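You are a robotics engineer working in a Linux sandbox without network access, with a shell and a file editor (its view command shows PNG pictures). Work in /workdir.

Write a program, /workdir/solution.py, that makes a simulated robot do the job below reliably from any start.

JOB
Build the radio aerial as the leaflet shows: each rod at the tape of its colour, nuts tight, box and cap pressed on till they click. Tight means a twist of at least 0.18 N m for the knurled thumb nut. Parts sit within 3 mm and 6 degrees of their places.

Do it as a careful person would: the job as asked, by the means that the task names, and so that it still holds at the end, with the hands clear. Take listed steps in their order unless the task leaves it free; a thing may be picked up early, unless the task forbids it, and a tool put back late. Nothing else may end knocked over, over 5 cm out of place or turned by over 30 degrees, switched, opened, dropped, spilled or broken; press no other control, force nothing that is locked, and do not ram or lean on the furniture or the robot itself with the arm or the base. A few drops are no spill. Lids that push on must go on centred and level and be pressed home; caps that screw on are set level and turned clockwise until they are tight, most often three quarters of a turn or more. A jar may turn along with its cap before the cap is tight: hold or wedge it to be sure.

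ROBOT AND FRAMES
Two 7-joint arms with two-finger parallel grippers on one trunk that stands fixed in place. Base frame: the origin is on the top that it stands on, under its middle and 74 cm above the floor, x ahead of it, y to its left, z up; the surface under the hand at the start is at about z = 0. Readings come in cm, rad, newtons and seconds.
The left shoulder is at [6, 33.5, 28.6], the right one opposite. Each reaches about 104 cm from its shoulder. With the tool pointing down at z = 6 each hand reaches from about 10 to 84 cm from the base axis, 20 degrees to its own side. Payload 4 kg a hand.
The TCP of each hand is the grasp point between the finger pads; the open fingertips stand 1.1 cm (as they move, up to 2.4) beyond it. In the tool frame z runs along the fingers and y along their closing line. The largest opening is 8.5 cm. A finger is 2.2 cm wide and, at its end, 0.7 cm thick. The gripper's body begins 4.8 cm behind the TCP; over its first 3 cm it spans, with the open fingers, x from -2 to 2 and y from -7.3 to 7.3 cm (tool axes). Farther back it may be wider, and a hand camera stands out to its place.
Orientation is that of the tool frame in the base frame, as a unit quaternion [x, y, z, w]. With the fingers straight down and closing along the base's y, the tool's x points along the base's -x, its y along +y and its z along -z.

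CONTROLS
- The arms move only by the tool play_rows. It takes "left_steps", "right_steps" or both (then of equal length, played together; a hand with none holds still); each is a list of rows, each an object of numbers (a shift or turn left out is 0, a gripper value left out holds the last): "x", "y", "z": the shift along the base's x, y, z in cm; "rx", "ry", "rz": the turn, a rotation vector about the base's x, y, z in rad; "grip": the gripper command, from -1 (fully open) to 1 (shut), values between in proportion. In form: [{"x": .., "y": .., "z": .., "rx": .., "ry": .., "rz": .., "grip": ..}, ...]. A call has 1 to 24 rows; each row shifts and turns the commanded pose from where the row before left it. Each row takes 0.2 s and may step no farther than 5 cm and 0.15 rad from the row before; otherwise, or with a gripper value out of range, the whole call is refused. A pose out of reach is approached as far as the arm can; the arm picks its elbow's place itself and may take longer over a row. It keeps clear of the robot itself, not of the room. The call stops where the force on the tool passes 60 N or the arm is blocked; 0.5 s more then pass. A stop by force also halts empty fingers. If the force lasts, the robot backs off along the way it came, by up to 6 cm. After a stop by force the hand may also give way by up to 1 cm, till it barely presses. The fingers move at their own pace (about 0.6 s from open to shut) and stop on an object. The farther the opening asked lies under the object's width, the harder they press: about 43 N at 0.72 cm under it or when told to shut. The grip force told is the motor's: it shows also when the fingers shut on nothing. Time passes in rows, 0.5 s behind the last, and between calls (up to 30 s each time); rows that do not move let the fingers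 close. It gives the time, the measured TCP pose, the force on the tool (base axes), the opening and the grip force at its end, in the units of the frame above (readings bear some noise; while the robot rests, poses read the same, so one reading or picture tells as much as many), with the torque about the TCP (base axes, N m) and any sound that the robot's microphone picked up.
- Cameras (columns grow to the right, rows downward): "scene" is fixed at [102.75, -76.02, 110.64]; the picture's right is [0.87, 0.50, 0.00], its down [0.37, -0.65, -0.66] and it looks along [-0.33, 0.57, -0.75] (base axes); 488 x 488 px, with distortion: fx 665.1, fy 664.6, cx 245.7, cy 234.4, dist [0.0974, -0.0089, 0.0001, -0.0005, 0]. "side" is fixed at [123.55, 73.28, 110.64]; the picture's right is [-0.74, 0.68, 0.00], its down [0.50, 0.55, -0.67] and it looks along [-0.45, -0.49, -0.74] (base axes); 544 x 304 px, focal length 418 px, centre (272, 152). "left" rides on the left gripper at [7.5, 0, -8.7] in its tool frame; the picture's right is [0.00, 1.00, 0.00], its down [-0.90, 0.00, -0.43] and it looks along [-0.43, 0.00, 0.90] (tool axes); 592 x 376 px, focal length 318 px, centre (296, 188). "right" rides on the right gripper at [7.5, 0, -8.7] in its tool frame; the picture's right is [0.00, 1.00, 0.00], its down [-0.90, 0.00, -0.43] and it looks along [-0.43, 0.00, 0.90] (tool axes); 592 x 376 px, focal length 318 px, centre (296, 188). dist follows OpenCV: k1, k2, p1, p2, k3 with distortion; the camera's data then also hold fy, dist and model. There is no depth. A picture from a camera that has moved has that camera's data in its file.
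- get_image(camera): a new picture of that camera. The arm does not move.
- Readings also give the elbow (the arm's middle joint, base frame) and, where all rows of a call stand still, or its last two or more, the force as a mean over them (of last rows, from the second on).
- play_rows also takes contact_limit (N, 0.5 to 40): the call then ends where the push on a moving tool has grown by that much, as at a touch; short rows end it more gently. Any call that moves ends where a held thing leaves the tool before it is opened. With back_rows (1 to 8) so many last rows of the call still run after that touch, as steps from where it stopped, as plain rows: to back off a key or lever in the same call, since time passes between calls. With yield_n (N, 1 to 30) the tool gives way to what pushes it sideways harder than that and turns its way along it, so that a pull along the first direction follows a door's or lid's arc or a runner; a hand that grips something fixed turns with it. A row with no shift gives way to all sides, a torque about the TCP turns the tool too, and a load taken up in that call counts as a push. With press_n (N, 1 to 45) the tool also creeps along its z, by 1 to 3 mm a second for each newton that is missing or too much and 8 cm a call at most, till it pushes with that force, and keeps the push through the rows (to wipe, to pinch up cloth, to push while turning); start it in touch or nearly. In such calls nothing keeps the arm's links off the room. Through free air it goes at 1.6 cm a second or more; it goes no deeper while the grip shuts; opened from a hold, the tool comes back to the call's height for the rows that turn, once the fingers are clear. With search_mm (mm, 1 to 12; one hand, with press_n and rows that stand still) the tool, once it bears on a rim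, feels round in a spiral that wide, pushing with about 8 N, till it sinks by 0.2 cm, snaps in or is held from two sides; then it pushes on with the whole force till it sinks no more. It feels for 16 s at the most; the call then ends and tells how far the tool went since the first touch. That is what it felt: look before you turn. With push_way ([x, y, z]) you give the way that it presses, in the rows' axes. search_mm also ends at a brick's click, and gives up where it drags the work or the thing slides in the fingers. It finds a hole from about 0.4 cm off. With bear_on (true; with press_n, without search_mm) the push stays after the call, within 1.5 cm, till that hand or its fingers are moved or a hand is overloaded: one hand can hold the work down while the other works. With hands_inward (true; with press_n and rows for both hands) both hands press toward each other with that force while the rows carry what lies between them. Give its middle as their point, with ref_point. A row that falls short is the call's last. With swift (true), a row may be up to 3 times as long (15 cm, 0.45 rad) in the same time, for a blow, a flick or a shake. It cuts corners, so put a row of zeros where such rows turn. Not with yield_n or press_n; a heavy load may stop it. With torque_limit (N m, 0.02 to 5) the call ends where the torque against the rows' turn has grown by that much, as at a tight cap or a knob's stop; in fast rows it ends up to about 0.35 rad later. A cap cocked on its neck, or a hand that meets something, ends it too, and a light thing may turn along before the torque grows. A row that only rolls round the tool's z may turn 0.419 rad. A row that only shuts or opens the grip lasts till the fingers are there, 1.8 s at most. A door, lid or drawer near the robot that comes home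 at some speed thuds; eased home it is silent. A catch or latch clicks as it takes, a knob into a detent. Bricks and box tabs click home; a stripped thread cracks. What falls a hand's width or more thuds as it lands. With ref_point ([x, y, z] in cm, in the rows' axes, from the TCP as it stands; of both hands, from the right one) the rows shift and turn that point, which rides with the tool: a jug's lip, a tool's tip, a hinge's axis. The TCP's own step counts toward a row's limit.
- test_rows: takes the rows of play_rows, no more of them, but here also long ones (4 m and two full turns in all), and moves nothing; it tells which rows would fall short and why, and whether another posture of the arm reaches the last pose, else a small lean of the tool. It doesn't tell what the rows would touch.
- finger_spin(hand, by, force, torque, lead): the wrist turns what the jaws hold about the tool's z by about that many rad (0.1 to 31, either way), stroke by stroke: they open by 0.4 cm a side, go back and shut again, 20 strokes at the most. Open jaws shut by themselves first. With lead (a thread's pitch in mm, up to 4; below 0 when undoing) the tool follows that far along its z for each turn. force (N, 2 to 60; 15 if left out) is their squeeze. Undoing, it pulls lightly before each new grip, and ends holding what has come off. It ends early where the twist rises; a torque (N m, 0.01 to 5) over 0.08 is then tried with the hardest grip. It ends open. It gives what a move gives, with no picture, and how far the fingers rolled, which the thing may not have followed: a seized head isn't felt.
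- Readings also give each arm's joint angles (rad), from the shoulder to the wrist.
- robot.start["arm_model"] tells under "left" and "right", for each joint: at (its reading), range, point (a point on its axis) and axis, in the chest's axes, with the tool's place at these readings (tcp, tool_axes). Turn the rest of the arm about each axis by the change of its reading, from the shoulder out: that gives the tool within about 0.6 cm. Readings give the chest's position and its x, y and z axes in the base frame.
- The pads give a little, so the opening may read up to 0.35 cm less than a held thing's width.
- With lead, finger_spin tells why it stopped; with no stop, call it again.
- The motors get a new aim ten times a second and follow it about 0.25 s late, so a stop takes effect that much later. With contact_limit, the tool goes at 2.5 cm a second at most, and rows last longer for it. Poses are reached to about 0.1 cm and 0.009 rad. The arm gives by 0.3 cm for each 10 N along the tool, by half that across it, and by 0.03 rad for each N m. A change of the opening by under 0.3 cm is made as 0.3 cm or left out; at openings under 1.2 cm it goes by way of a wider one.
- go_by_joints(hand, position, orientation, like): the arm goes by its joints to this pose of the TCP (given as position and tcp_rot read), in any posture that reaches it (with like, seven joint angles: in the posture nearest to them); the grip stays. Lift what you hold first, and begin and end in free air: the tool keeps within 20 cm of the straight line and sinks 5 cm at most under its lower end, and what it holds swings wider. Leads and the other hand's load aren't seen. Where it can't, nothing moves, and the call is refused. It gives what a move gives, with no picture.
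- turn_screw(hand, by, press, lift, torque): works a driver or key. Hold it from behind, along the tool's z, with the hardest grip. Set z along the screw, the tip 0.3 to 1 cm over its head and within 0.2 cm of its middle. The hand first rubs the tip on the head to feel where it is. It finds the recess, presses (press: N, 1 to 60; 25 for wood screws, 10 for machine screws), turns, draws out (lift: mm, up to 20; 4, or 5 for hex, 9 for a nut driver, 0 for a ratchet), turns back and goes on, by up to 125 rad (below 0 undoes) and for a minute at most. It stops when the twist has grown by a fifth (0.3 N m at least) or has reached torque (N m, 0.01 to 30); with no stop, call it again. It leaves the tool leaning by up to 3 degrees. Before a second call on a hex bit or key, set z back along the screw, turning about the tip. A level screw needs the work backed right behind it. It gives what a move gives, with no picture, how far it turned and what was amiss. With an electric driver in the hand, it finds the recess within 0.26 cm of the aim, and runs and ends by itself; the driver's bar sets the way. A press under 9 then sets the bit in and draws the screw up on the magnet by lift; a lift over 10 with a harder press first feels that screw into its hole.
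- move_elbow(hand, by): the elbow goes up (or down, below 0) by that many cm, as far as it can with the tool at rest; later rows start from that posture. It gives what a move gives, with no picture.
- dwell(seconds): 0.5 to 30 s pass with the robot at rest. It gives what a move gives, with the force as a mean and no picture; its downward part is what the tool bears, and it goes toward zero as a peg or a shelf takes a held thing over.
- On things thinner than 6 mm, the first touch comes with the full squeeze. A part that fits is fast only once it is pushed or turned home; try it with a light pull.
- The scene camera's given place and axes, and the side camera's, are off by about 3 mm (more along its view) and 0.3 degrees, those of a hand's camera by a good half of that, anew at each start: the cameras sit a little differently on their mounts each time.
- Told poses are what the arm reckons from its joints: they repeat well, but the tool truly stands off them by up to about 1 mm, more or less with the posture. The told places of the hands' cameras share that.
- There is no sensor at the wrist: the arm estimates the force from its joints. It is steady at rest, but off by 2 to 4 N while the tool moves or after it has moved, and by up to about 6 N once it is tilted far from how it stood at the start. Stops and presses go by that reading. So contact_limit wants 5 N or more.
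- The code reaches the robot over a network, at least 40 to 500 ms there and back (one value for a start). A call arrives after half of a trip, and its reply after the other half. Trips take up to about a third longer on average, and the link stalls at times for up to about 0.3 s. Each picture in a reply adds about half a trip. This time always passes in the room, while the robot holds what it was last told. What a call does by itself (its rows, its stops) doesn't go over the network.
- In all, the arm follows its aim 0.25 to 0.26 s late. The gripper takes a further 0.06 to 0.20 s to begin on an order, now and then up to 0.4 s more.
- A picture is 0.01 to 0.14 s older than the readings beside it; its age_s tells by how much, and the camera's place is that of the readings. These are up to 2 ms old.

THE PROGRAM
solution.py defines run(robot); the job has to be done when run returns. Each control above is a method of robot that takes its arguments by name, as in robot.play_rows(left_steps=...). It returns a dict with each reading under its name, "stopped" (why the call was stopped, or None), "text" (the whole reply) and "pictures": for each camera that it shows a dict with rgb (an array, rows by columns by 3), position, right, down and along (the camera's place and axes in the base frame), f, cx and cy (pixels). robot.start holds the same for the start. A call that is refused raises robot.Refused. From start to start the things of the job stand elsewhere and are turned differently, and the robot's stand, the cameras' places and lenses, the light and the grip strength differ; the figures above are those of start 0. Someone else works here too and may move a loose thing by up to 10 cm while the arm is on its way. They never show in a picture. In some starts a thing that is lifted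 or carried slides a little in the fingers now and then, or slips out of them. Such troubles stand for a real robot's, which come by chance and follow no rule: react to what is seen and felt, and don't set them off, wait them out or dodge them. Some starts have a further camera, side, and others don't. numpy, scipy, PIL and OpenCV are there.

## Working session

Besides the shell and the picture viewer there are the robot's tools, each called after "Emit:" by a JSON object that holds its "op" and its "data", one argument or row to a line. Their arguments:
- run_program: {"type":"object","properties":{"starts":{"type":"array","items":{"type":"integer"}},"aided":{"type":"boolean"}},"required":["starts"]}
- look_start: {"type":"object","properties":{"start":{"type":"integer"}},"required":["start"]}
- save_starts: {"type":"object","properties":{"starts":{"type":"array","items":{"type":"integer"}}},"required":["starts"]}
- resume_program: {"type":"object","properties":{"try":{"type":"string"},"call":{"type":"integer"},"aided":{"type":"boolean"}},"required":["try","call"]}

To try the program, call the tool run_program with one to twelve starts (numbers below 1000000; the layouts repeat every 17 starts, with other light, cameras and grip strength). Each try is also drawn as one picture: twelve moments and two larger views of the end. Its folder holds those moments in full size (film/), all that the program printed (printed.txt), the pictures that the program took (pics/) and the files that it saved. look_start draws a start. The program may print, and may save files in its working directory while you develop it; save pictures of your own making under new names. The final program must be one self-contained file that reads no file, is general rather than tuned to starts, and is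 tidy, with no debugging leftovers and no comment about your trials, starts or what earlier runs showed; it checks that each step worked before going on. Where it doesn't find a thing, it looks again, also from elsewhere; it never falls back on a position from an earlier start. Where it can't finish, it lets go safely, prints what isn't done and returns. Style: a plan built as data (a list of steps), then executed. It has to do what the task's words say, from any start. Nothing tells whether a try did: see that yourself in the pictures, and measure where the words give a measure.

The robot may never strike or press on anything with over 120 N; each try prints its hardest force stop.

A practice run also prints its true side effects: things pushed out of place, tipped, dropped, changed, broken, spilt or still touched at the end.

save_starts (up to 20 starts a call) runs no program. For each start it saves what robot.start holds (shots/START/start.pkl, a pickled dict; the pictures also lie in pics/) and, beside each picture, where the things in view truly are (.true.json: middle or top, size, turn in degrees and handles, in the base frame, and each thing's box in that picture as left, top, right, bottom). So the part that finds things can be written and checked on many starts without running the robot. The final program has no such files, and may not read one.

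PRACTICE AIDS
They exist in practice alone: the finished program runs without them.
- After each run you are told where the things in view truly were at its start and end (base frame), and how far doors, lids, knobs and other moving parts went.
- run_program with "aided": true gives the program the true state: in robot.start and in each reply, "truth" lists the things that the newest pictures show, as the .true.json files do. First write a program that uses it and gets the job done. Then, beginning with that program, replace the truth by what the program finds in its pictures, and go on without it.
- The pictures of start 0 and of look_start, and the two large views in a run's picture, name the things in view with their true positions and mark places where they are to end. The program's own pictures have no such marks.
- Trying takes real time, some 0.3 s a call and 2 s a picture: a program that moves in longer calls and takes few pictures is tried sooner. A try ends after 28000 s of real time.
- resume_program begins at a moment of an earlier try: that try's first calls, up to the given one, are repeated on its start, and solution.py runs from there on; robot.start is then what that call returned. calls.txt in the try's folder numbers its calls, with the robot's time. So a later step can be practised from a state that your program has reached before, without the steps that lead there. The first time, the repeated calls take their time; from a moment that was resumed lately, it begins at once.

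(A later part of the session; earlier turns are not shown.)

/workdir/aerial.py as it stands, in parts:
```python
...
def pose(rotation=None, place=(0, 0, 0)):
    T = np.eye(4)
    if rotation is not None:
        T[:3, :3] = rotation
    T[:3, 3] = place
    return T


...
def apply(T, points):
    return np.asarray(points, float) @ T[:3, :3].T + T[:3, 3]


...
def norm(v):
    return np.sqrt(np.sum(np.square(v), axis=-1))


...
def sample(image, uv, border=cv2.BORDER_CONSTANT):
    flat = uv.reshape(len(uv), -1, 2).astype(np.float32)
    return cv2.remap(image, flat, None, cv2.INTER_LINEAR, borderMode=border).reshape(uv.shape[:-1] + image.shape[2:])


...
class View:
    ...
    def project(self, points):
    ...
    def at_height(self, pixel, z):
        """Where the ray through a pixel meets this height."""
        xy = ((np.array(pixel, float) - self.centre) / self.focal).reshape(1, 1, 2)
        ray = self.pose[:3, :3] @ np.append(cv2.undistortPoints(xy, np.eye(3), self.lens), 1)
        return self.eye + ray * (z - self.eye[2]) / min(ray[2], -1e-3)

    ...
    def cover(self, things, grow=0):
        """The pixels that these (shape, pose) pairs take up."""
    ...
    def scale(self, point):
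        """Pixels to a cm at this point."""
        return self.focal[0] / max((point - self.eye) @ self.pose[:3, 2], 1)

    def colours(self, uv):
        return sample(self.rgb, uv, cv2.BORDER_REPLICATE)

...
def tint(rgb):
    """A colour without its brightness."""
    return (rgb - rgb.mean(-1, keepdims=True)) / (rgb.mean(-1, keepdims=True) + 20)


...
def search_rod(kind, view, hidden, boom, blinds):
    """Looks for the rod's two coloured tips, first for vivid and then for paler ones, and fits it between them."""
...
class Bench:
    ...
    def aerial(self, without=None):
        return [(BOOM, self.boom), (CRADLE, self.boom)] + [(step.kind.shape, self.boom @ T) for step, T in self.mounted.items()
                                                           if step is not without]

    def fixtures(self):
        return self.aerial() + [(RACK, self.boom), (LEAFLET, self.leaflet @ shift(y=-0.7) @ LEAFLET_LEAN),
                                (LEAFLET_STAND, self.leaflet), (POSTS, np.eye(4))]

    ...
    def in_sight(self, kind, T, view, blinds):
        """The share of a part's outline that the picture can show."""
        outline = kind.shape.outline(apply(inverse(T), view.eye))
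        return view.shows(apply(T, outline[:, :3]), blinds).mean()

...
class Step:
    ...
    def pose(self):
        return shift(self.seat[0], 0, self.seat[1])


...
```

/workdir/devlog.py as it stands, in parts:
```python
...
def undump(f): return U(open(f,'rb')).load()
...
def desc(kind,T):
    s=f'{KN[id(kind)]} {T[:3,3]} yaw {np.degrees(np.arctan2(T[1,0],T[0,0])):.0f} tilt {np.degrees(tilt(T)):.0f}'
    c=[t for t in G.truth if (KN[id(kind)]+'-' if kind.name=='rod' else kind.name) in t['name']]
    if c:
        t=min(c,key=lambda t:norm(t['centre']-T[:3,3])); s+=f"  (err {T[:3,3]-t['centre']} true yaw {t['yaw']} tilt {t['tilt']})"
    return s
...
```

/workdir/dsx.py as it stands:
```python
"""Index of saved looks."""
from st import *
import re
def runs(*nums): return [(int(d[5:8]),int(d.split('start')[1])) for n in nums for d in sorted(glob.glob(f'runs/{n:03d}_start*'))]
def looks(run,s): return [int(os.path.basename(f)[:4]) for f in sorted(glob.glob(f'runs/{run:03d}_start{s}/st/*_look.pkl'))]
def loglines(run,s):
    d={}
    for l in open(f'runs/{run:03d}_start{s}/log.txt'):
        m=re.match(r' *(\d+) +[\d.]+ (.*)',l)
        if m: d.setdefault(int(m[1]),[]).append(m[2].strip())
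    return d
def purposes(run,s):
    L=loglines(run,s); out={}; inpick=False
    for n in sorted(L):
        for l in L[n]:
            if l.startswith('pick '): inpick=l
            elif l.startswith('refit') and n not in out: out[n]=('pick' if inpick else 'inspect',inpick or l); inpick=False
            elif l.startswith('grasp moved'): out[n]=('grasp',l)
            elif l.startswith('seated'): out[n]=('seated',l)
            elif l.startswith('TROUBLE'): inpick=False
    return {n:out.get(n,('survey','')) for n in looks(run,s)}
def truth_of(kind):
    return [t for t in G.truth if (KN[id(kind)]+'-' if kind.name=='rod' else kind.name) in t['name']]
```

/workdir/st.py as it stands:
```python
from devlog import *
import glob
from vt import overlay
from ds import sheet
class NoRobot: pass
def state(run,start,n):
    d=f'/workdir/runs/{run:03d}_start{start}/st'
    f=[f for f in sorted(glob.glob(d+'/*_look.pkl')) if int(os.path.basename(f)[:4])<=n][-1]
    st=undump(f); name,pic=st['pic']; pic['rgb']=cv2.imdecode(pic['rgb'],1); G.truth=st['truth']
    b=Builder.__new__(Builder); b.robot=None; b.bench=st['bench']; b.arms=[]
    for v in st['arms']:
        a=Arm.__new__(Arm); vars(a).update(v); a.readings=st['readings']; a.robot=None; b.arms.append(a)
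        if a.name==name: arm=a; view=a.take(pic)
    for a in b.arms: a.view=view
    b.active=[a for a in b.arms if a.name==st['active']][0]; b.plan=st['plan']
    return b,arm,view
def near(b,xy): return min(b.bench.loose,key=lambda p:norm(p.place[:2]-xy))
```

```bash
cd /workdir && f(){ ./L 19 $1 $2 $3 | grep -v "track\|seated\|> " | sed 's/  */ /g; s/(err/(/; s/true yaw//; s/@.*//' | cut -c1-160; }; f 42 327 345 | head; echo; f 42 400 430 | grep -v "TROUBLE\|moved"; echo;  f 42 470 530 | grep -v "grasp moved" | head -20; echo; f 43 482 510 | head -20; echo; f 43 62 100 | head -30
```

```text
 327 542.6 DROP nut 10 of 14
 328 546.4 TROUBLE the nut slipped out of the fingers 
 333 550.8 refit nut [ 44.77 -16.33 1.6 ] yaw -1 tilt 0 ( [ 0.07 0.07 -0. ]  121.0 tilt 0) share 0.78
 333 550.8 - gone box [ 52.36 -24.69 2.67] yaw 2 tilt 90 ( [-0.14 -0.39 -0.03]  2.0 tilt 90)
 333 550.8 + new box [ 52.59 -24.3 2.68] yaw 2 tilt 90 ( [ 0.09 -0. -0.02]  2.0 tilt 90)
 334 550.8 pick right final nut [ 44.77 -16.33 1.6 ] yaw -1 tilt 0 ( [ 0.07 0.07 -0. ]  121.0 tilt 0) lean 0/0 open 4.3 width 2.7
 337 555.8 refit nut [ 44.74 -16.34 1.59] yaw 0 tilt 0 ( [ 0.04 0.06 -0.01]  121.0 tilt 0) share 0.79
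 343 566.3 grasp moved [-0.02 0.01 -0. ] [0.01 0.01 0. ] nut [57.88 0.81 9.98] yaw -0 tilt 0 ( [ 0.08 0.11 -0.02]  121.0 tilt 0)

 400 650.1 + new nut [61.27 -7.38 1.58] yaw -0 tilt 180 ( [-0.03 -0.28 -0.02]  109.0 tilt 180)
 403 653.4 refit nut [61.26 -7.26 1.66] yaw -0 tilt 173 ( [-0.04 -0.16 0.06]  109.0 tilt 180) share 0.81
 406 663.0 refit nut [61.29 -7.21 1.66] yaw -1 tilt 173 ( [-0.01 -0.11 0.06]  109.0 tilt 180) share 0.74
 409 674.9 refit nut [61.42 -7.24 1.58] yaw -9 tilt 180 ( [ 0.12 -0.14 -0.02]  109.0 tilt 180) share 0.74
 413 691.4 refit nut [61.27 -7.29 1.57] yaw -9 tilt 180 ( [-0.03 -0.19 -0.03]  109.0 tilt 180) share 0.76
 416 704.2 refit nut [61.35 -7.16 1.58] yaw -2 tilt 180 ( [ 0.05 -0.06 -0.02]  109.0 tilt 180) share 0.75
 419 716.1 refit nut [61.22 -7.15 1.62] yaw -0 tilt 2 ( [-0.08 -0.05 0.02]  109.0 tilt 180) share 0.77
 420 716.1 pick left final nut [61.22 -7.15 1.62] yaw -0 tilt 2 ( [-0.08 -0.05 0.02]  109.0 tilt 180) lean 2/0 open 4.3 width 2.7
 423 720.7 refit nut [61.22 -7.13 1.62] yaw 1 tilt 2 ( [-0.08 -0.03 0.02]  109.0 tilt 180) share 0.75
 427 728.0 DROP nut 5 of 24

 491 810.8 TROUBLE the nut does not go on 
 503 827.1 refit nut [49.97 29.47 1.59] yaw -2 tilt 0 ( [-0.03 -0.13 -0.01]  43.0 tilt 0) share 0.73
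 504 827.1 pick left final nut [49.97 29.47 1.59] yaw -2 tilt 0 ( [-0.03 -0.13 -0.01]  43.0 tilt 0) lean 0/0 open 4.3 width 2.7
 507 830.3 refit nut [49.96 29.5 1.59] yaw -0 tilt 0 ( [-0.04 -0.1 -0.01]  43.0 tilt 0) share 0.72
 529 861.4 ==== STEP feed box cpu 133

 482 868.6 DROP nut 14 of 19
 483 873.7 TROUBLE the nut slipped out of the fingers 
 488 879.3 refit nut [68.57 -4.32 1.59] yaw 3 tilt 0 ( [ 0.07 -0.02 -0.01]  -22.0 tilt 0) share 0.80
 489 879.3 pick left final nut [68.57 -4.32 1.59] yaw 3 tilt 0 ( [ 0.07 -0.02 -0.01]  -22.0 tilt 0) lean 15/15 open 4.3 width 2.7
 492 885.3 refit nut [68.62 -4.23 1.67] yaw 8 tilt 7 ( [0.12 0.07 0.07]  -22.0 tilt 0) share 0.93
 496 893.8 TROUBLE the nut slipped out of the fingers 
 501 900.2 + new nut [68.77 -4.3 1.6 ] yaw -0 tilt 0 ( [ 0.07 0.1 -0. ]  -20.0 tilt 0)
 504 903.9 refit nut [68.74 -4.3 1.66] yaw 0 tilt 6 ( [0.04 0.1 0.06]  -20.0 tilt 0) share 0.90
 505 903.9 pick left final nut [68.74 -4.3 1.66] yaw 0 tilt 6 ( [0.04 0.1 0.06]  -20.0 tilt 0) lean 9/15 open 4.3 width 2.7
 508 909.3 refit nut [68.74 -4.34 1.59] yaw -0 tilt 0 ( [ 0.04 0.06 -0.01]  -20.0 tilt 0) share 0.71

 62 125.5 grasp moved [-0. -0. 0.] [ 0.07 0.07 -0. ] saddle [57.9 0.95 5.65] yaw 91 tilt 0 ( [ 0.1 -0.05 0.45]  90.0 tilt 1)
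 68 134.7 grasp moved [0.01 0. 0. ] [0.07 0.08 0.01] saddle [57.88 1.12 5.54] yaw 90 tilt 0 ( [ 0.08 -0.08 0.44]  90.0 tilt 1)
 74 143.7 grasp moved [-0.01 -0. 0. ] [0.05 0. 0.03] saddle [57.88 1.14 6.1 ] yaw 90 tilt 0 ( [ 0.08 -0.06 0.4 ]  90.0 tilt 0)
 79 153.9 TROUBLE the saddle does not go on 
 83 160.0 grasp moved [-0. -0. 0.] [0.06 0.07 0. ] saddle [47.68 21.33 4.76] yaw 90 tilt 0 ( [ 0.08 -0.07 0.36]  90.0 tilt 1)
 91 174.4 refit nut [68.42 -4.25 1.66] yaw 4 tilt 6 ( [-0.08 0.05 0.06]  -22.0 tilt 0) share 0.95
 91 174.4 refit saddle [ 71.57 -11.18 1.98] yaw 144 tilt 0 ( [-0.13 0.02 -0.02]  144.0 tilt 0) share 0.62
 91 174.4 - gone nut [56.61 -7.74 1.6 ] yaw 0 tilt 0 ( [ 0.21 -0.04 -0. ]  158.0 tilt 0)
 91 174.4 + new nut [56.27 -7.72 1.6 ] yaw 2 tilt 0 ( [-0.13 -0.02 -0. ]  158.0 tilt 0)
 92 174.4 pick right final saddle [ 71.57 -11.18 1.98] yaw 144 tilt 0 ( [-0.13 0.02 -0.02]  144.0 tilt 0) lean 0/0 open 5.2 width 3.6
 95 181.8 refit saddle [ 71.61 -11.24 1.99] yaw 145 tilt 0 ( [-0.09 -0.04 -0.01]  144.0 tilt 0) share 0.76
```

```bash
cd /workdir && cat > ev2.py <<'EOF'
"""Rod search in all survey-like views: true and false finds."""
from dsx import *
from multiprocessing import Pool
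def tipfill(kind,T,view):
    u=kind.size[1]/2-1.56
    pts=apply(T,np.array([[(0,e*u+d,0) for d in np.linspace(-1.1,1.1,7)] for e in(-1,1)]))
    t=tint(view.colours(view.project(pts))); lk=t@(TINTS[kind.colour]/norm(TINTS[kind.colour]))
    return ((lk>0.16)&(lk>0.85*norm(t))).mean(1).min(),np.median(lk,1).min(),np.median(lk,1).max()
def one(a):
    run,s,n=a; b,arm,view=state(run,s,n); bench=b.bench
    if n<=22: bench=state(run,s,[k for k in looks(run,s) if k>22][0])[0].bench
    rows=[]
    for c,kind in RODS.items():
        if any(st.kind is kind for st in bench.mounted): continue
        hidden=view.cover([bench.fixtures()[0]]+bench.fixtures()[-3:]+view.blinds,2)
        f=search_rod(kind,view,hidden,bench.boom,bench.aerial())
        if f and f.share>0.35:
            t=truth_of(kind); e=norm(t[0]['centre']-f.pose[:3,3]) if t else 99
            rows.append((run,s,n,c,e,f.share,bench.in_sight(kind,f.pose,view,bench.aerial()),f.length/view.scale(f.pose[:3,3]),*tipfill(kind,f.pose,view)))
    return rows
if __name__=='__main__':
    jobs=[]
    for run,s in runs(14,17,19):
        for n,(p,l) in purposes(run,s).items():
            if n>=7 and p=='survey':
                st=undump(f'runs/{run:03d}_start{s}/st/{n:04d}_look.pkl')
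                if st['pic'][0] in('left','right') and len(st['bench'].mounted)<8: jobs.append((run,s,n))
    print(len(jobs))
    with Pool(2) as pool: rows=sum(pool.map(one,jobs,4),[])
    T=np.array([r[5:] for r in rows if r[4]<1.0]); print(len(T),'true; percentiles 0,3,10,50\n',np.percentile(T,[0,3,10,50],axis=0))
    for r in rows:
        if r[4]>=1.0 or r[5]<0.56: print(r[:4],np.array(r[4:]))
EOF
time python3 ev2.py
```

```text
168
Still running in the background as job /tmp/bash_jobs.1000/64456041e29c (pid 6919).
```

```bash
cd /workdir; J=/tmp/bash_jobs.1000/64456041e29c; ls $J; cat $J/stdout $J/stderr; ps aux | grep ev2 | head
```

```text
pid
rc
stderr
stdout
waiter
168
209 true; percentiles 0,3,10,50
 [[ 0.536  0.475 18.11   0.857  0.194  0.291]
 [ 0.595  0.868 28.503  0.857  0.292  0.383]
 [ 0.705  0.912 30.387  1.     0.329  0.421]
 [ 0.82   1.    31.866  1.     0.422  0.506]]
(14, 19, 10, 'red') [40.301  0.437  1.    33.193  0.857  0.352  0.395]
(14, 19, 10, 'yellow') [30.652  0.446  1.    33.102  0.429  0.301  0.355]
(14, 19, 13, 'red') [102.788   0.484   0.385  14.911   0.      0.089   0.228]
(14, 19, 13, 'yellow') [110.644   0.421   0.801  29.244   0.286   0.133   0.156]
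(14, 19, 19, 'red') [31.053  0.455  1.    35.108  0.    -0.085  0.282]
(14, 21, 18, 'red') [41.907  0.533  0.362 13.962  0.    -0.014  0.065]
(14, 21, 18, 'yellow') [35.762  0.477  0.459 17.629  0.286 -0.002  0.173]
(14, 21, 21, 'yellow') [53.785  0.453  0.181  7.675  1.     0.296  0.335]
(14, 21, 21, 'blue') [36.983  0.381  0.68  29.708  1.     0.19   0.196]
(14, 22, 12, 'red') [40.32   0.489  1.    33.112  0.857  0.276  0.326]
(14, 22, 12, 'yellow') [ 1.564  0.733  0.86  26.331  0.857  0.617  0.659]
(14, 22, 15, 'red') [105.146   0.456   1.     26.637   0.714   0.312   0.337]
(14, 22, 21, 'red') [32.064  0.502  1.    34.616  0.    -0.128  0.217]
(14, 22, 21, 'yellow') [63.888  0.433  0.42  15.196  1.     0.483  0.69 ]
(14, 23, 11, 'red') [40.373  0.496  1.    32.911  0.857  0.325  0.415]
(14, 23, 14, 'red') [128.06    0.354   0.8    29.434   0.      0.124   0.161]
(14, 23, 20, 'red') [32.161  0.483  1.    36.004  0.429  0.153  0.379]
(14, 23, 20, 'yellow') [14.097  0.409  0.556 21.986  0.571  0.195  0.288]
(14, 24, 11, 'red') [ 2.797  0.779  0.729 21.821  0.857  0.673  0.689]
(14, 24, 14, 'red') [40.921  0.415  0.801 26.9    0.     0.006  0.024]
(14, 24, 14, 'yellow') [33.421  0.401  0.905 31.98   0.     0.032  0.045]
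(14, 24, 20, 'red') [31.485  0.549  1.    29.408  0.     0.031  0.151]
(14, 25, 11, 'red') [40.235  0.504  1.    33.006  0.714  0.254  0.364]
(14, 25, 11, 'yellow') [ 1.468  0.717  0.86  26.313  0.857  0.551  0.616]
(14, 25, 14, 'red') [109.075   0.414   1.     34.365   0.143   0.052   0.229]
(14, 25, 14, 'yellow') [56.174  0.428  1.    35.713  0.857  0.223  0.493]
(14, 25, 20, 'red') [32.556  0.507  1.    35.175  0.429  0.116  0.311]
(14, 25, 20, 'blue') [ 1.513  0.803  0.76  28.964  0.857  0.453  0.491]
(14, 26, 10, 'yellow') [ 0.247  0.54   1.    34.657  1.     0.442  0.5  ]
(14, 26, 13, 'red') [40.983  0.464  1.    31.706  0.571  0.288  0.332]
(14, 26, 13, 'blue') [ 0.207  0.536  0.892 31.716  0.857  0.223  0.316]
(14, 26, 22, 'red') [32.589  0.463  1.    35.273  0.857  0.249  0.348]
(14, 26, 22, 'blue') [ 0.271  0.543  0.638 21.995  1.     0.297  0.449]
(14, 28, 15, 'red') [62.29   0.506  0.85  30.64   1.     0.333  0.335]
(14, 28, 15, 'yellow') [50.351  0.443  1.    34.145  1.     0.327  0.6  ]
(14, 28, 18, 'red') [41.675  0.561  0.308 12.569  0.     0.056  0.07 ]
(14, 28, 18, 'yellow') [54.135  0.461  1.    34.266  1.     0.593  0.604]
(14, 28, 21, 'red') [53.251  0.517  0.921 33.381  0.714  0.302  0.322]
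(14, 28, 21, 'yellow') [20.51   0.361  0.886 32.268  0.429  0.231  0.24 ]
(14, 28, 105, 'red') [37.852  0.431  0.806 29.83   0.429  0.114  0.244]
(14, 28, 105, 'yellow') [54.92   0.416  1.    33.532  0.857  0.521  0.584]
(14, 28, 111, 'red') [30.946  0.423  1.    35.064  0.571  0.18   0.358]
(14, 28, 111, 'blue') [ 1.059  0.704  0.839 29.244  0.857  0.431  0.507]
(14, 28, 114, 'yellow') [54.541  0.434  1.    34.42   0.571  0.459  0.528]
(14, 28, 117, 'yellow') [54.767  0.422  0.928 32.04   1.     0.556  0.579]
(14, 28, 120, 'red') [33.186  0.505  0.982 28.428  0.571  0.173  0.392]
(14, 28, 120, 'yellow') [24.249  0.51   0.17   7.223  0.857  0.279  0.356]
(14, 28, 124, 'red') [40.813  0.465  0.952 27.2    0.571  0.212  0.377]
(14, 28, 124, 'yellow') [26.128  0.582  0.869 26.107  0.714  0.236  0.375]
(14, 28, 132, 'red') [29.422  0.44   0.894 31.131  0.857  0.167  0.357]
(14, 28, 132, 'yellow') [28.201  0.407  1.    33.389  0.286  0.113  0.373]
(14, 28, 135, 'yellow') [54.076  0.417  1.    31.902  1.     0.587  0.593]
(14, 28, 141, 'red') [42.914  0.412  0.806 28.58   0.571  0.205  0.332]
(14, 28, 141, 'yellow') [33.874  0.404  0.935 26.089  0.286  0.292  0.31 ]
(14, 28, 144, 'red') [29.67   0.378  0.881 30.861  0.     0.062  0.161]
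(14, 28, 150, 'red') [45.179  0.558  0.915 32.126  1.     0.319  0.324]
(14, 28, 150, 'yellow') [30.447  0.401  1.    28.528  0.571  0.305  0.339]
(14, 28, 153, 'red') [70.184  0.408  0.347 13.18   0.143  0.236  0.629]
(14, 28, 153, 'yellow') [54.526  0.39   1.    33.874  0.857  0.554  0.572]
(14, 28, 156, 'red') [93.708  0.355  0.312 10.08   0.429  0.218  0.289]
(14, 28, 159, 'red') [42.752  0.355  0.854 31.489  0.286  0.123  0.379]
(14, 28, 159, 'yellow') [54.107  0.362  1.    30.454  0.857  0.513  0.526]
(14, 28, 163, 'red') [33.874  0.401  0.852 33.62   0.714  0.251  0.386]
(14, 28, 163, 'yellow') [54.1    0.438  0.324 12.885  0.857  0.51   0.52 ]
(14, 28, 172, 'yellow') [54.418  0.365  1.    33.599  0.714  0.314  0.622]
(14, 28, 178, 'red') [39.115  0.374  1.    34.563  0.571  0.263  0.398]
(14, 28, 178, 'yellow') [25.598  0.403  0.685 24.883  0.286  0.242  0.358]
(14, 29, 13, 'red') [40.06   0.497  1.    35.01   0.714  0.217  0.362]
(14, 29, 16, 'red') [91.776  0.445  1.    31.303  1.     0.23   0.829]
(14, 29, 22, 'red') [32.526  0.521  0.959 33.928  0.429  0.124  0.316]
(14, 29, 22, 'yellow') [43.248  0.414  1.    28.812  0.286  0.157  0.167]
(14, 29, 22, 'blue') [ 1.473  0.72   0.772 29.192  0.857  0.388  0.437]
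(14, 30, 10, 'red') [40.166  0.468  1.    33.253  0.714  0.236  0.35 ]
(14, 30, 10, 'yellow') [ 1.756  0.683  0.855 26.096  0.714  0.472  0.669]
(14, 30, 19, 'red') [31.912  0.512  1.    29.803  0.    -0.012  0.211]
(14, 30, 19, 'blue') [35.742  0.44   0.597 28.517  0.714  0.166  0.187]
(14, 31, 12, 'red') [40.09   0.47   1.    32.977  0.857  0.294  0.364]
(14, 31, 12, 'yellow') [ 1.828  0.674  0.849 26.303  0.714  0.481  0.631]
(14, 31, 15, 'red') [90.3    0.402  1.    26.801  0.857  0.168  0.67 ]
(14, 31, 15, 'yellow') [111.137   0.365   0.877  31.434   1.      0.226   0.271]
(14, 31, 21, 'red') [32.583  0.426  1.    35.41   0.571  0.175  0.311]
(14, 33, 12, 'red') [40.3    0.477  1.    33.051  0.857  0.318  0.397]
(14, 33, 12, 'yellow') [ 1.992  0.629  0.87  31.357  0.714  0.686  0.712]
(14, 33, 21, 'red') [33.45   0.477  1.    35.323  0.714  0.301  0.365]
(17, 34, 15, 'red') [69.547  0.449  1.    31.774  0.571  0.23   0.32 ]
(17, 34, 15, 'yellow') [67.198  0.41   1.    31.92   1.     0.301  0.544]
(17, 34, 18, 'red') [41.985  0.58   0.472 17.511  0.    -0.024  0.097]
(17, 34, 21, 'red') [41.001  0.435  0.959 32.882  0.714  0.328  0.354]
(17, 35, 13, 'red') [40.614  0.488  0.969 27.48   0.714  0.334  0.362]
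(17, 35, 22, 'red') [32.826  0.477  1.    35.162  0.714  0.228  0.334]
(17, 35, 22, 'blue') [35.743  0.415  0.589 27.911  1.     0.164  0.185]
(17, 36, 11, 'red') [40.193  0.508  1.    32.945  0.857  0.339  0.381]
(17, 36, 11, 'yellow') [ 1.736  0.62   0.883 31.423  0.714  0.564  0.589]
(17, 36, 14, 'red') [89.123  0.418  1.    29.601  1.     0.207  0.224]
(17, 36, 14, 'yellow') [58.403  0.524  1.    34.629  1.     0.223  0.231]
(17, 36, 17, 'yellow') [77.304  0.399  0.761 26.572  1.     0.232  0.325]
(17, 36, 20, 'red') [31.015  0.487  1.    33.348  0.    -0.057  0.12 ]
(17, 38, 13, 'red') [40.254  0.528  1.    28.693  0.857  0.393  0.408]
(17, 38, 13, 'yellow') [ 4.213  0.37   0.982 36.932  0.571  0.216  0.379]
(17, 38, 16, 'red') [88.994  0.526  0.77  23.398  0.429  0.191  0.277]
(17, 38, 16, 'yellow') [58.869  0.596  0.349 14.858  0.429  0.139  0.205]
(17, 38, 19, 'red') [42.203  0.572  0.482 17.751  0.     0.023  0.163]
(17, 38, 19, 'yellow') [57.205  0.352  1.    31.264  0.571  0.174  0.542]
(17, 38, 22, 'red') [39.742  0.55   0.876 23.197  0.857  0.38   0.393]
(17, 38, 22, 'yellow') [31.524  0.537  0.916 25.456  0.571  0.227  0.358]
(19, 40, 12, 'red') [30.596  0.461  1.    35.011  0.857  0.337  0.372]
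(19, 40, 15, 'red') [41.665  0.465  0.486 18.929  0.714  0.169  0.218]
(19, 40, 15, 'yellow') [34.152  0.465  0.475 18.76   0.571  0.185  0.196]
(19, 40, 21, 'red') [ 2.508  0.675  0.339 13.35   0.714  0.744  0.806]
(19, 40, 210, 'yellow') [13.136  0.523  0.865 23.924  0.571  0.196  0.342]
(19, 40, 216, 'yellow') [12.361  0.384  0.819 28.929  0.714  0.164  0.319]
(19, 40, 219, 'yellow') [17.863  0.423  1.    33.47   0.429  0.041  0.344]
(19, 40, 222, 'yellow') [13.508  0.519  0.725 22.979  0.857  0.182  0.363]
(19, 40, 234, 'yellow') [ 2.274  0.643  0.963 33.735  1.     0.592  0.769]
(19, 41, 9, 'red') [ 8.754  0.412  1.    35.744  0.857  0.301  0.4  ]
(19, 41, 12, 'red') [38.537  0.457  0.932 31.962  0.571  0.287  0.415]
(19, 41, 12, 'yellow') [47.645  0.475  0.914 31.438  0.571  0.341  0.506]
(19, 41, 15, 'red') [40.732  0.509  0.586 22.293  0.     0.125  0.148]
(19, 41, 15, 'yellow') [47.17   0.422  0.772 25.164  0.286  0.278  0.599]
(19, 41, 21, 'red') [31.564  0.554  1.    29.474  0.     0.057  0.277]
(19, 41, 21, 'yellow') [60.24   0.378  0.91  34.482  0.429  0.161  0.574]
(19, 41, 154, 'red') [30.727  0.363  0.9   31.957  0.286  0.062  0.094]
(19, 41, 319, 'red') [ 8.409  0.424  1.    31.886  0.857  0.384  0.394]
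(19, 41, 322, 'red') [18.279  0.487  1.    31.009  0.     0.378  0.548]
(19, 41, 325, 'red') [38.302  0.47   0.896 30.806  0.429  0.143  0.418]
(19, 41, 328, 'red') [40.746  0.518  0.464 18.194  0.     0.099  0.139]
(19, 41, 328, 'yellow') [46.816  0.412  0.783 23.396  0.429  0.287  0.53 ]
(19, 41, 334, 'red') [12.002  0.501  0.903 32.739  0.429  0.064  0.193]
(19, 41, 340, 'red') [11.164  0.361  0.973 31.1    0.714  0.255  0.379]
(19, 41, 340, 'yellow') [ 4.973  0.367  1.    33.421  0.857  0.35   0.368]
(19, 42, 11, 'red') [30.304  0.447  1.    33.02   0.714  0.236  0.332]
(19, 42, 11, 'yellow') [ 1.301  0.69   0.864 26.959  0.857  0.679  0.708]
(19, 42, 14, 'red') [63.046  0.368  0.926 34.828  1.     0.217  0.799]
(19, 42, 14, 'yellow') [61.48   0.41   1.    28.257  1.     0.519  0.542]
(19, 42, 20, 'red') [32.754  0.49   1.    35.356  0.571  0.178  0.361]
(19, 42, 20, 'yellow') [50.366  0.428  1.    30.332  0.429  0.145  0.15 ]
(19, 42, 20, 'blue') [ 1.317  0.773  0.712 26.444  0.857  0.381  0.482]
(19, 42, 138, 'red') [ 1.287  0.645  0.885 31.285  1.     0.814  0.866]
(19, 43, 14, 'red') [75.031  0.545  1.    34.365  1.     0.313  0.333]
(19, 43, 17, 'red') [83.453  0.675  0.324 12.831  1.     0.33   0.341]
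(19, 43, 17, 'yellow') [72.345  0.397  0.866 27.647  1.     0.229  0.551]
(19, 43, 20, 'red') [32.121  0.529  1.    29.027  0.    -0.     0.236]
(19, 43, 189, 'red') [32.837  0.463  1.    34.641  0.714  0.236  0.382]
(19, 43, 217, 'red') [30.125  0.396  1.    34.908  0.143  0.056  0.301]
(19, 43, 217, 'yellow') [ 1.576  0.697  0.855 26.075  0.857  0.513  0.584]
(19, 44, 11, 'red') [31.566  0.389  1.    35.208  0.714  0.216  0.309]
(19, 44, 11, 'yellow') [ 1.676  0.726  0.85  26.019  0.714  0.504  0.681]
(19, 44, 14, 'yellow') [57.743  0.412  1.    35.227  0.714  0.518  0.531]
(19, 44, 20, 'red') [33.352  0.491  1.    36.323  0.714  0.263  0.357]
(19, 44, 20, 'yellow') [55.069  0.449  0.519 19.     0.714  0.43   0.579]
(19, 45, 12, 'red') [40.162  0.469  1.    28.924  0.714  0.41   0.426]
(19, 45, 15, 'red') [68.253  0.453  0.486 18.772  0.143  0.174  0.337]
(19, 45, 15, 'yellow') [54.554  0.415  1.    34.042  0.714  0.563  0.606]
(19, 45, 18, 'red') [41.853  0.538  0.472 17.469  0.     0.064  0.169]
(19, 45, 18, 'yellow') [42.145  0.471  1.    35.271  0.571  0.162  0.169]
(19, 45, 21, 'red') [41.045  0.499  0.898 32.211  0.143  0.061  0.426]
(19, 45, 146, 'red') [ 6.647  0.435  0.847 29.836  0.143  0.095  0.383]

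real	12m23.932s
user	24m33.495s
sys	0m1.901s
agent     7058  0.0  0.0   4320  2616 ?        S    12:22   0:00 grep ev2
```

```bash
cd /workdir && cat > ev3.py <<'EOF'
from dsx import *
from multiprocessing import Pool
def ridge(view,a,b,hidden):
    """a,b pixels"""
    scale=view.scale(view.at_height((a+b)/2,2.5)); n=(b-a)[::-1]*(1,-1)/norm(b-a)
    t=np.concatenate([np.linspace(0.1,0.38,10),np.linspace(0.62,0.9,10)])[:,None,None]
    uv=a+t*(b-a)+np.array([-0.95,-0.3,-0.15,0,0.15,0.3,0.95])[:,None]*scale*n
    L=view.colours(uv).mean(-1)+12; mid=L[:,1:-1].max(1); ok=sample(hidden.astype(np.uint8),uv)[:,3]==0
    r=mid>1.15*L[:,[0,-1]].mean(1); r2=mid>1.1*L[:,[0,-1]].max(1); neutral=norm(tint(view.colours(uv)[:,1:-1].mean(1)))<0.2
    return [(x&neutral)[ok].sum()/max(ok.sum(),12) for x in(r,r2)]
def one(a):
    run,s,n=a; b,arm,view=state(run,s,n); bench=b.bench
    if n<=22: bench=state(run,s,[k for k in looks(run,s) if k>22][0])[0].bench
    rows=[]; tints=tint(cv2.GaussianBlur(view.rgb,(0,0),1)); hidden=view.cover([bench.fixtures()[0]]+bench.fixtures()[-3:]+view.blinds,2)
    for c,kind in RODS.items():
        if any(st.kind is kind for st in bench.mounted): continue
        likeness=tints@(TINTS[c]/norm(TINTS[c])); t=truth_of(kind)
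        for least in(0.33,0.23,0.16):
            patch=(likeness>least)&(likeness>0.85*norm(tints))&~hidden
            _,_,stats,centres=cv2.connectedComponentsWithStats(patch.astype(np.uint8))
            P=[ce for ce,ar in zip(centres[1:],stats[1:,4]) if 0.8<ar/view.scale(view.at_height(ce,2.5))**2<7]
            for p,q in itertools.combinations(P,2):
                h=view.eye[2]*(1-(kind.size[1]-3.1)/norm(view.at_height(p,0)-view.at_height(q,0)))
                if -0.5<h<9:
                    m=(view.at_height(p,h)+view.at_height(q,h))/2; e=norm((m-t[0]['centre'])[:2]) if t else 99
                    rows.append((run,s,n,c,least,e,*ridge(view,p,q,hidden),len(P)))
    return rows
if __name__=='__main__':
    jobs=[]
    for run,s in runs(14,17,19):
        for n,(p,l) in purposes(run,s).items():
            if n>=7 and p=='survey':
                st=undump(f'runs/{run:03d}_start{s}/st/{n:04d}_look.pkl')
                if st['pic'][0] in('left','right') and len(st['bench'].mounted)<8: jobs.append((run,s,n))
    with Pool(2) as pool: rows=sum(pool.map(one,jobs,4),[])
    T=np.array([r[6:] for r in rows if r[5]<1.5]); F=np.array([r[6:] for r in rows if r[5]>3])
    print(len(T),'true\n',np.percentile(T,[0,1,3,10,50,100],axis=0).T,'\n',len(F),'false\n',np.percentile(F,[50,90,97,99,99.8,100],axis=0).T)
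    print('low true',[(r[:5],round(r[6],2)) for r in rows if r[5]<1.5 and r[6]<0.6][:12])
    print('high false',[(r[:5],round(r[5]),round(r[6],2)) for r in rows if r[5]>3 and r[6]>=0.6][:12])
EOF
time python3 ev3.py
```

```text
706 true
 [[ 0.167  0.504  1.     1.     1.     1.   ]
 [ 0.     0.302  0.95   0.975  1.     1.   ]
 [ 2.     2.     2.     2.     2.    30.   ]] 
 5198 false
 [[ 0.05   0.25   0.333  0.4    0.5    0.85 ]
 [ 0.     0.1    0.2    0.25   0.35   0.45 ]
 [15.    21.    24.    30.    30.    30.   ]]
low true [((14, 19, 10, 'yellow', 0.16), np.float64(0.2)), ((14, 21, 9, 'yellow', 0.16), np.float64(0.5)), ((14, 26, 163, 'yellow', 0.23), np.float64(0.17)), ((14, 26, 163, 'yellow', 0.16), np.float64(0.17)), ((14, 26, 242, 'yellow', 0.23), np.float64(0.17)), ((14, 26, 242, 'yellow', 0.16), np.float64(0.17)), ((19, 40, 9, 'yellow', 0.23), np.float64(0.3)), ((19, 40, 21, 'yellow', 0.23), np.float64(0.58)), ((19, 43, 217, 'yellow', 0.16), np.float64(0.2))]
high false [((14, 26, 242, 'yellow', 0.16), 4, np.float64(0.8)), ((19, 45, 18, 'yellow', 0.16), 42, np.float64(0.85)), ((19, 45, 149, 'red', 0.23), 22, np.float64(0.83))]
real	0m8.128s
user	0m14.813s
sys	0m0.771s
```

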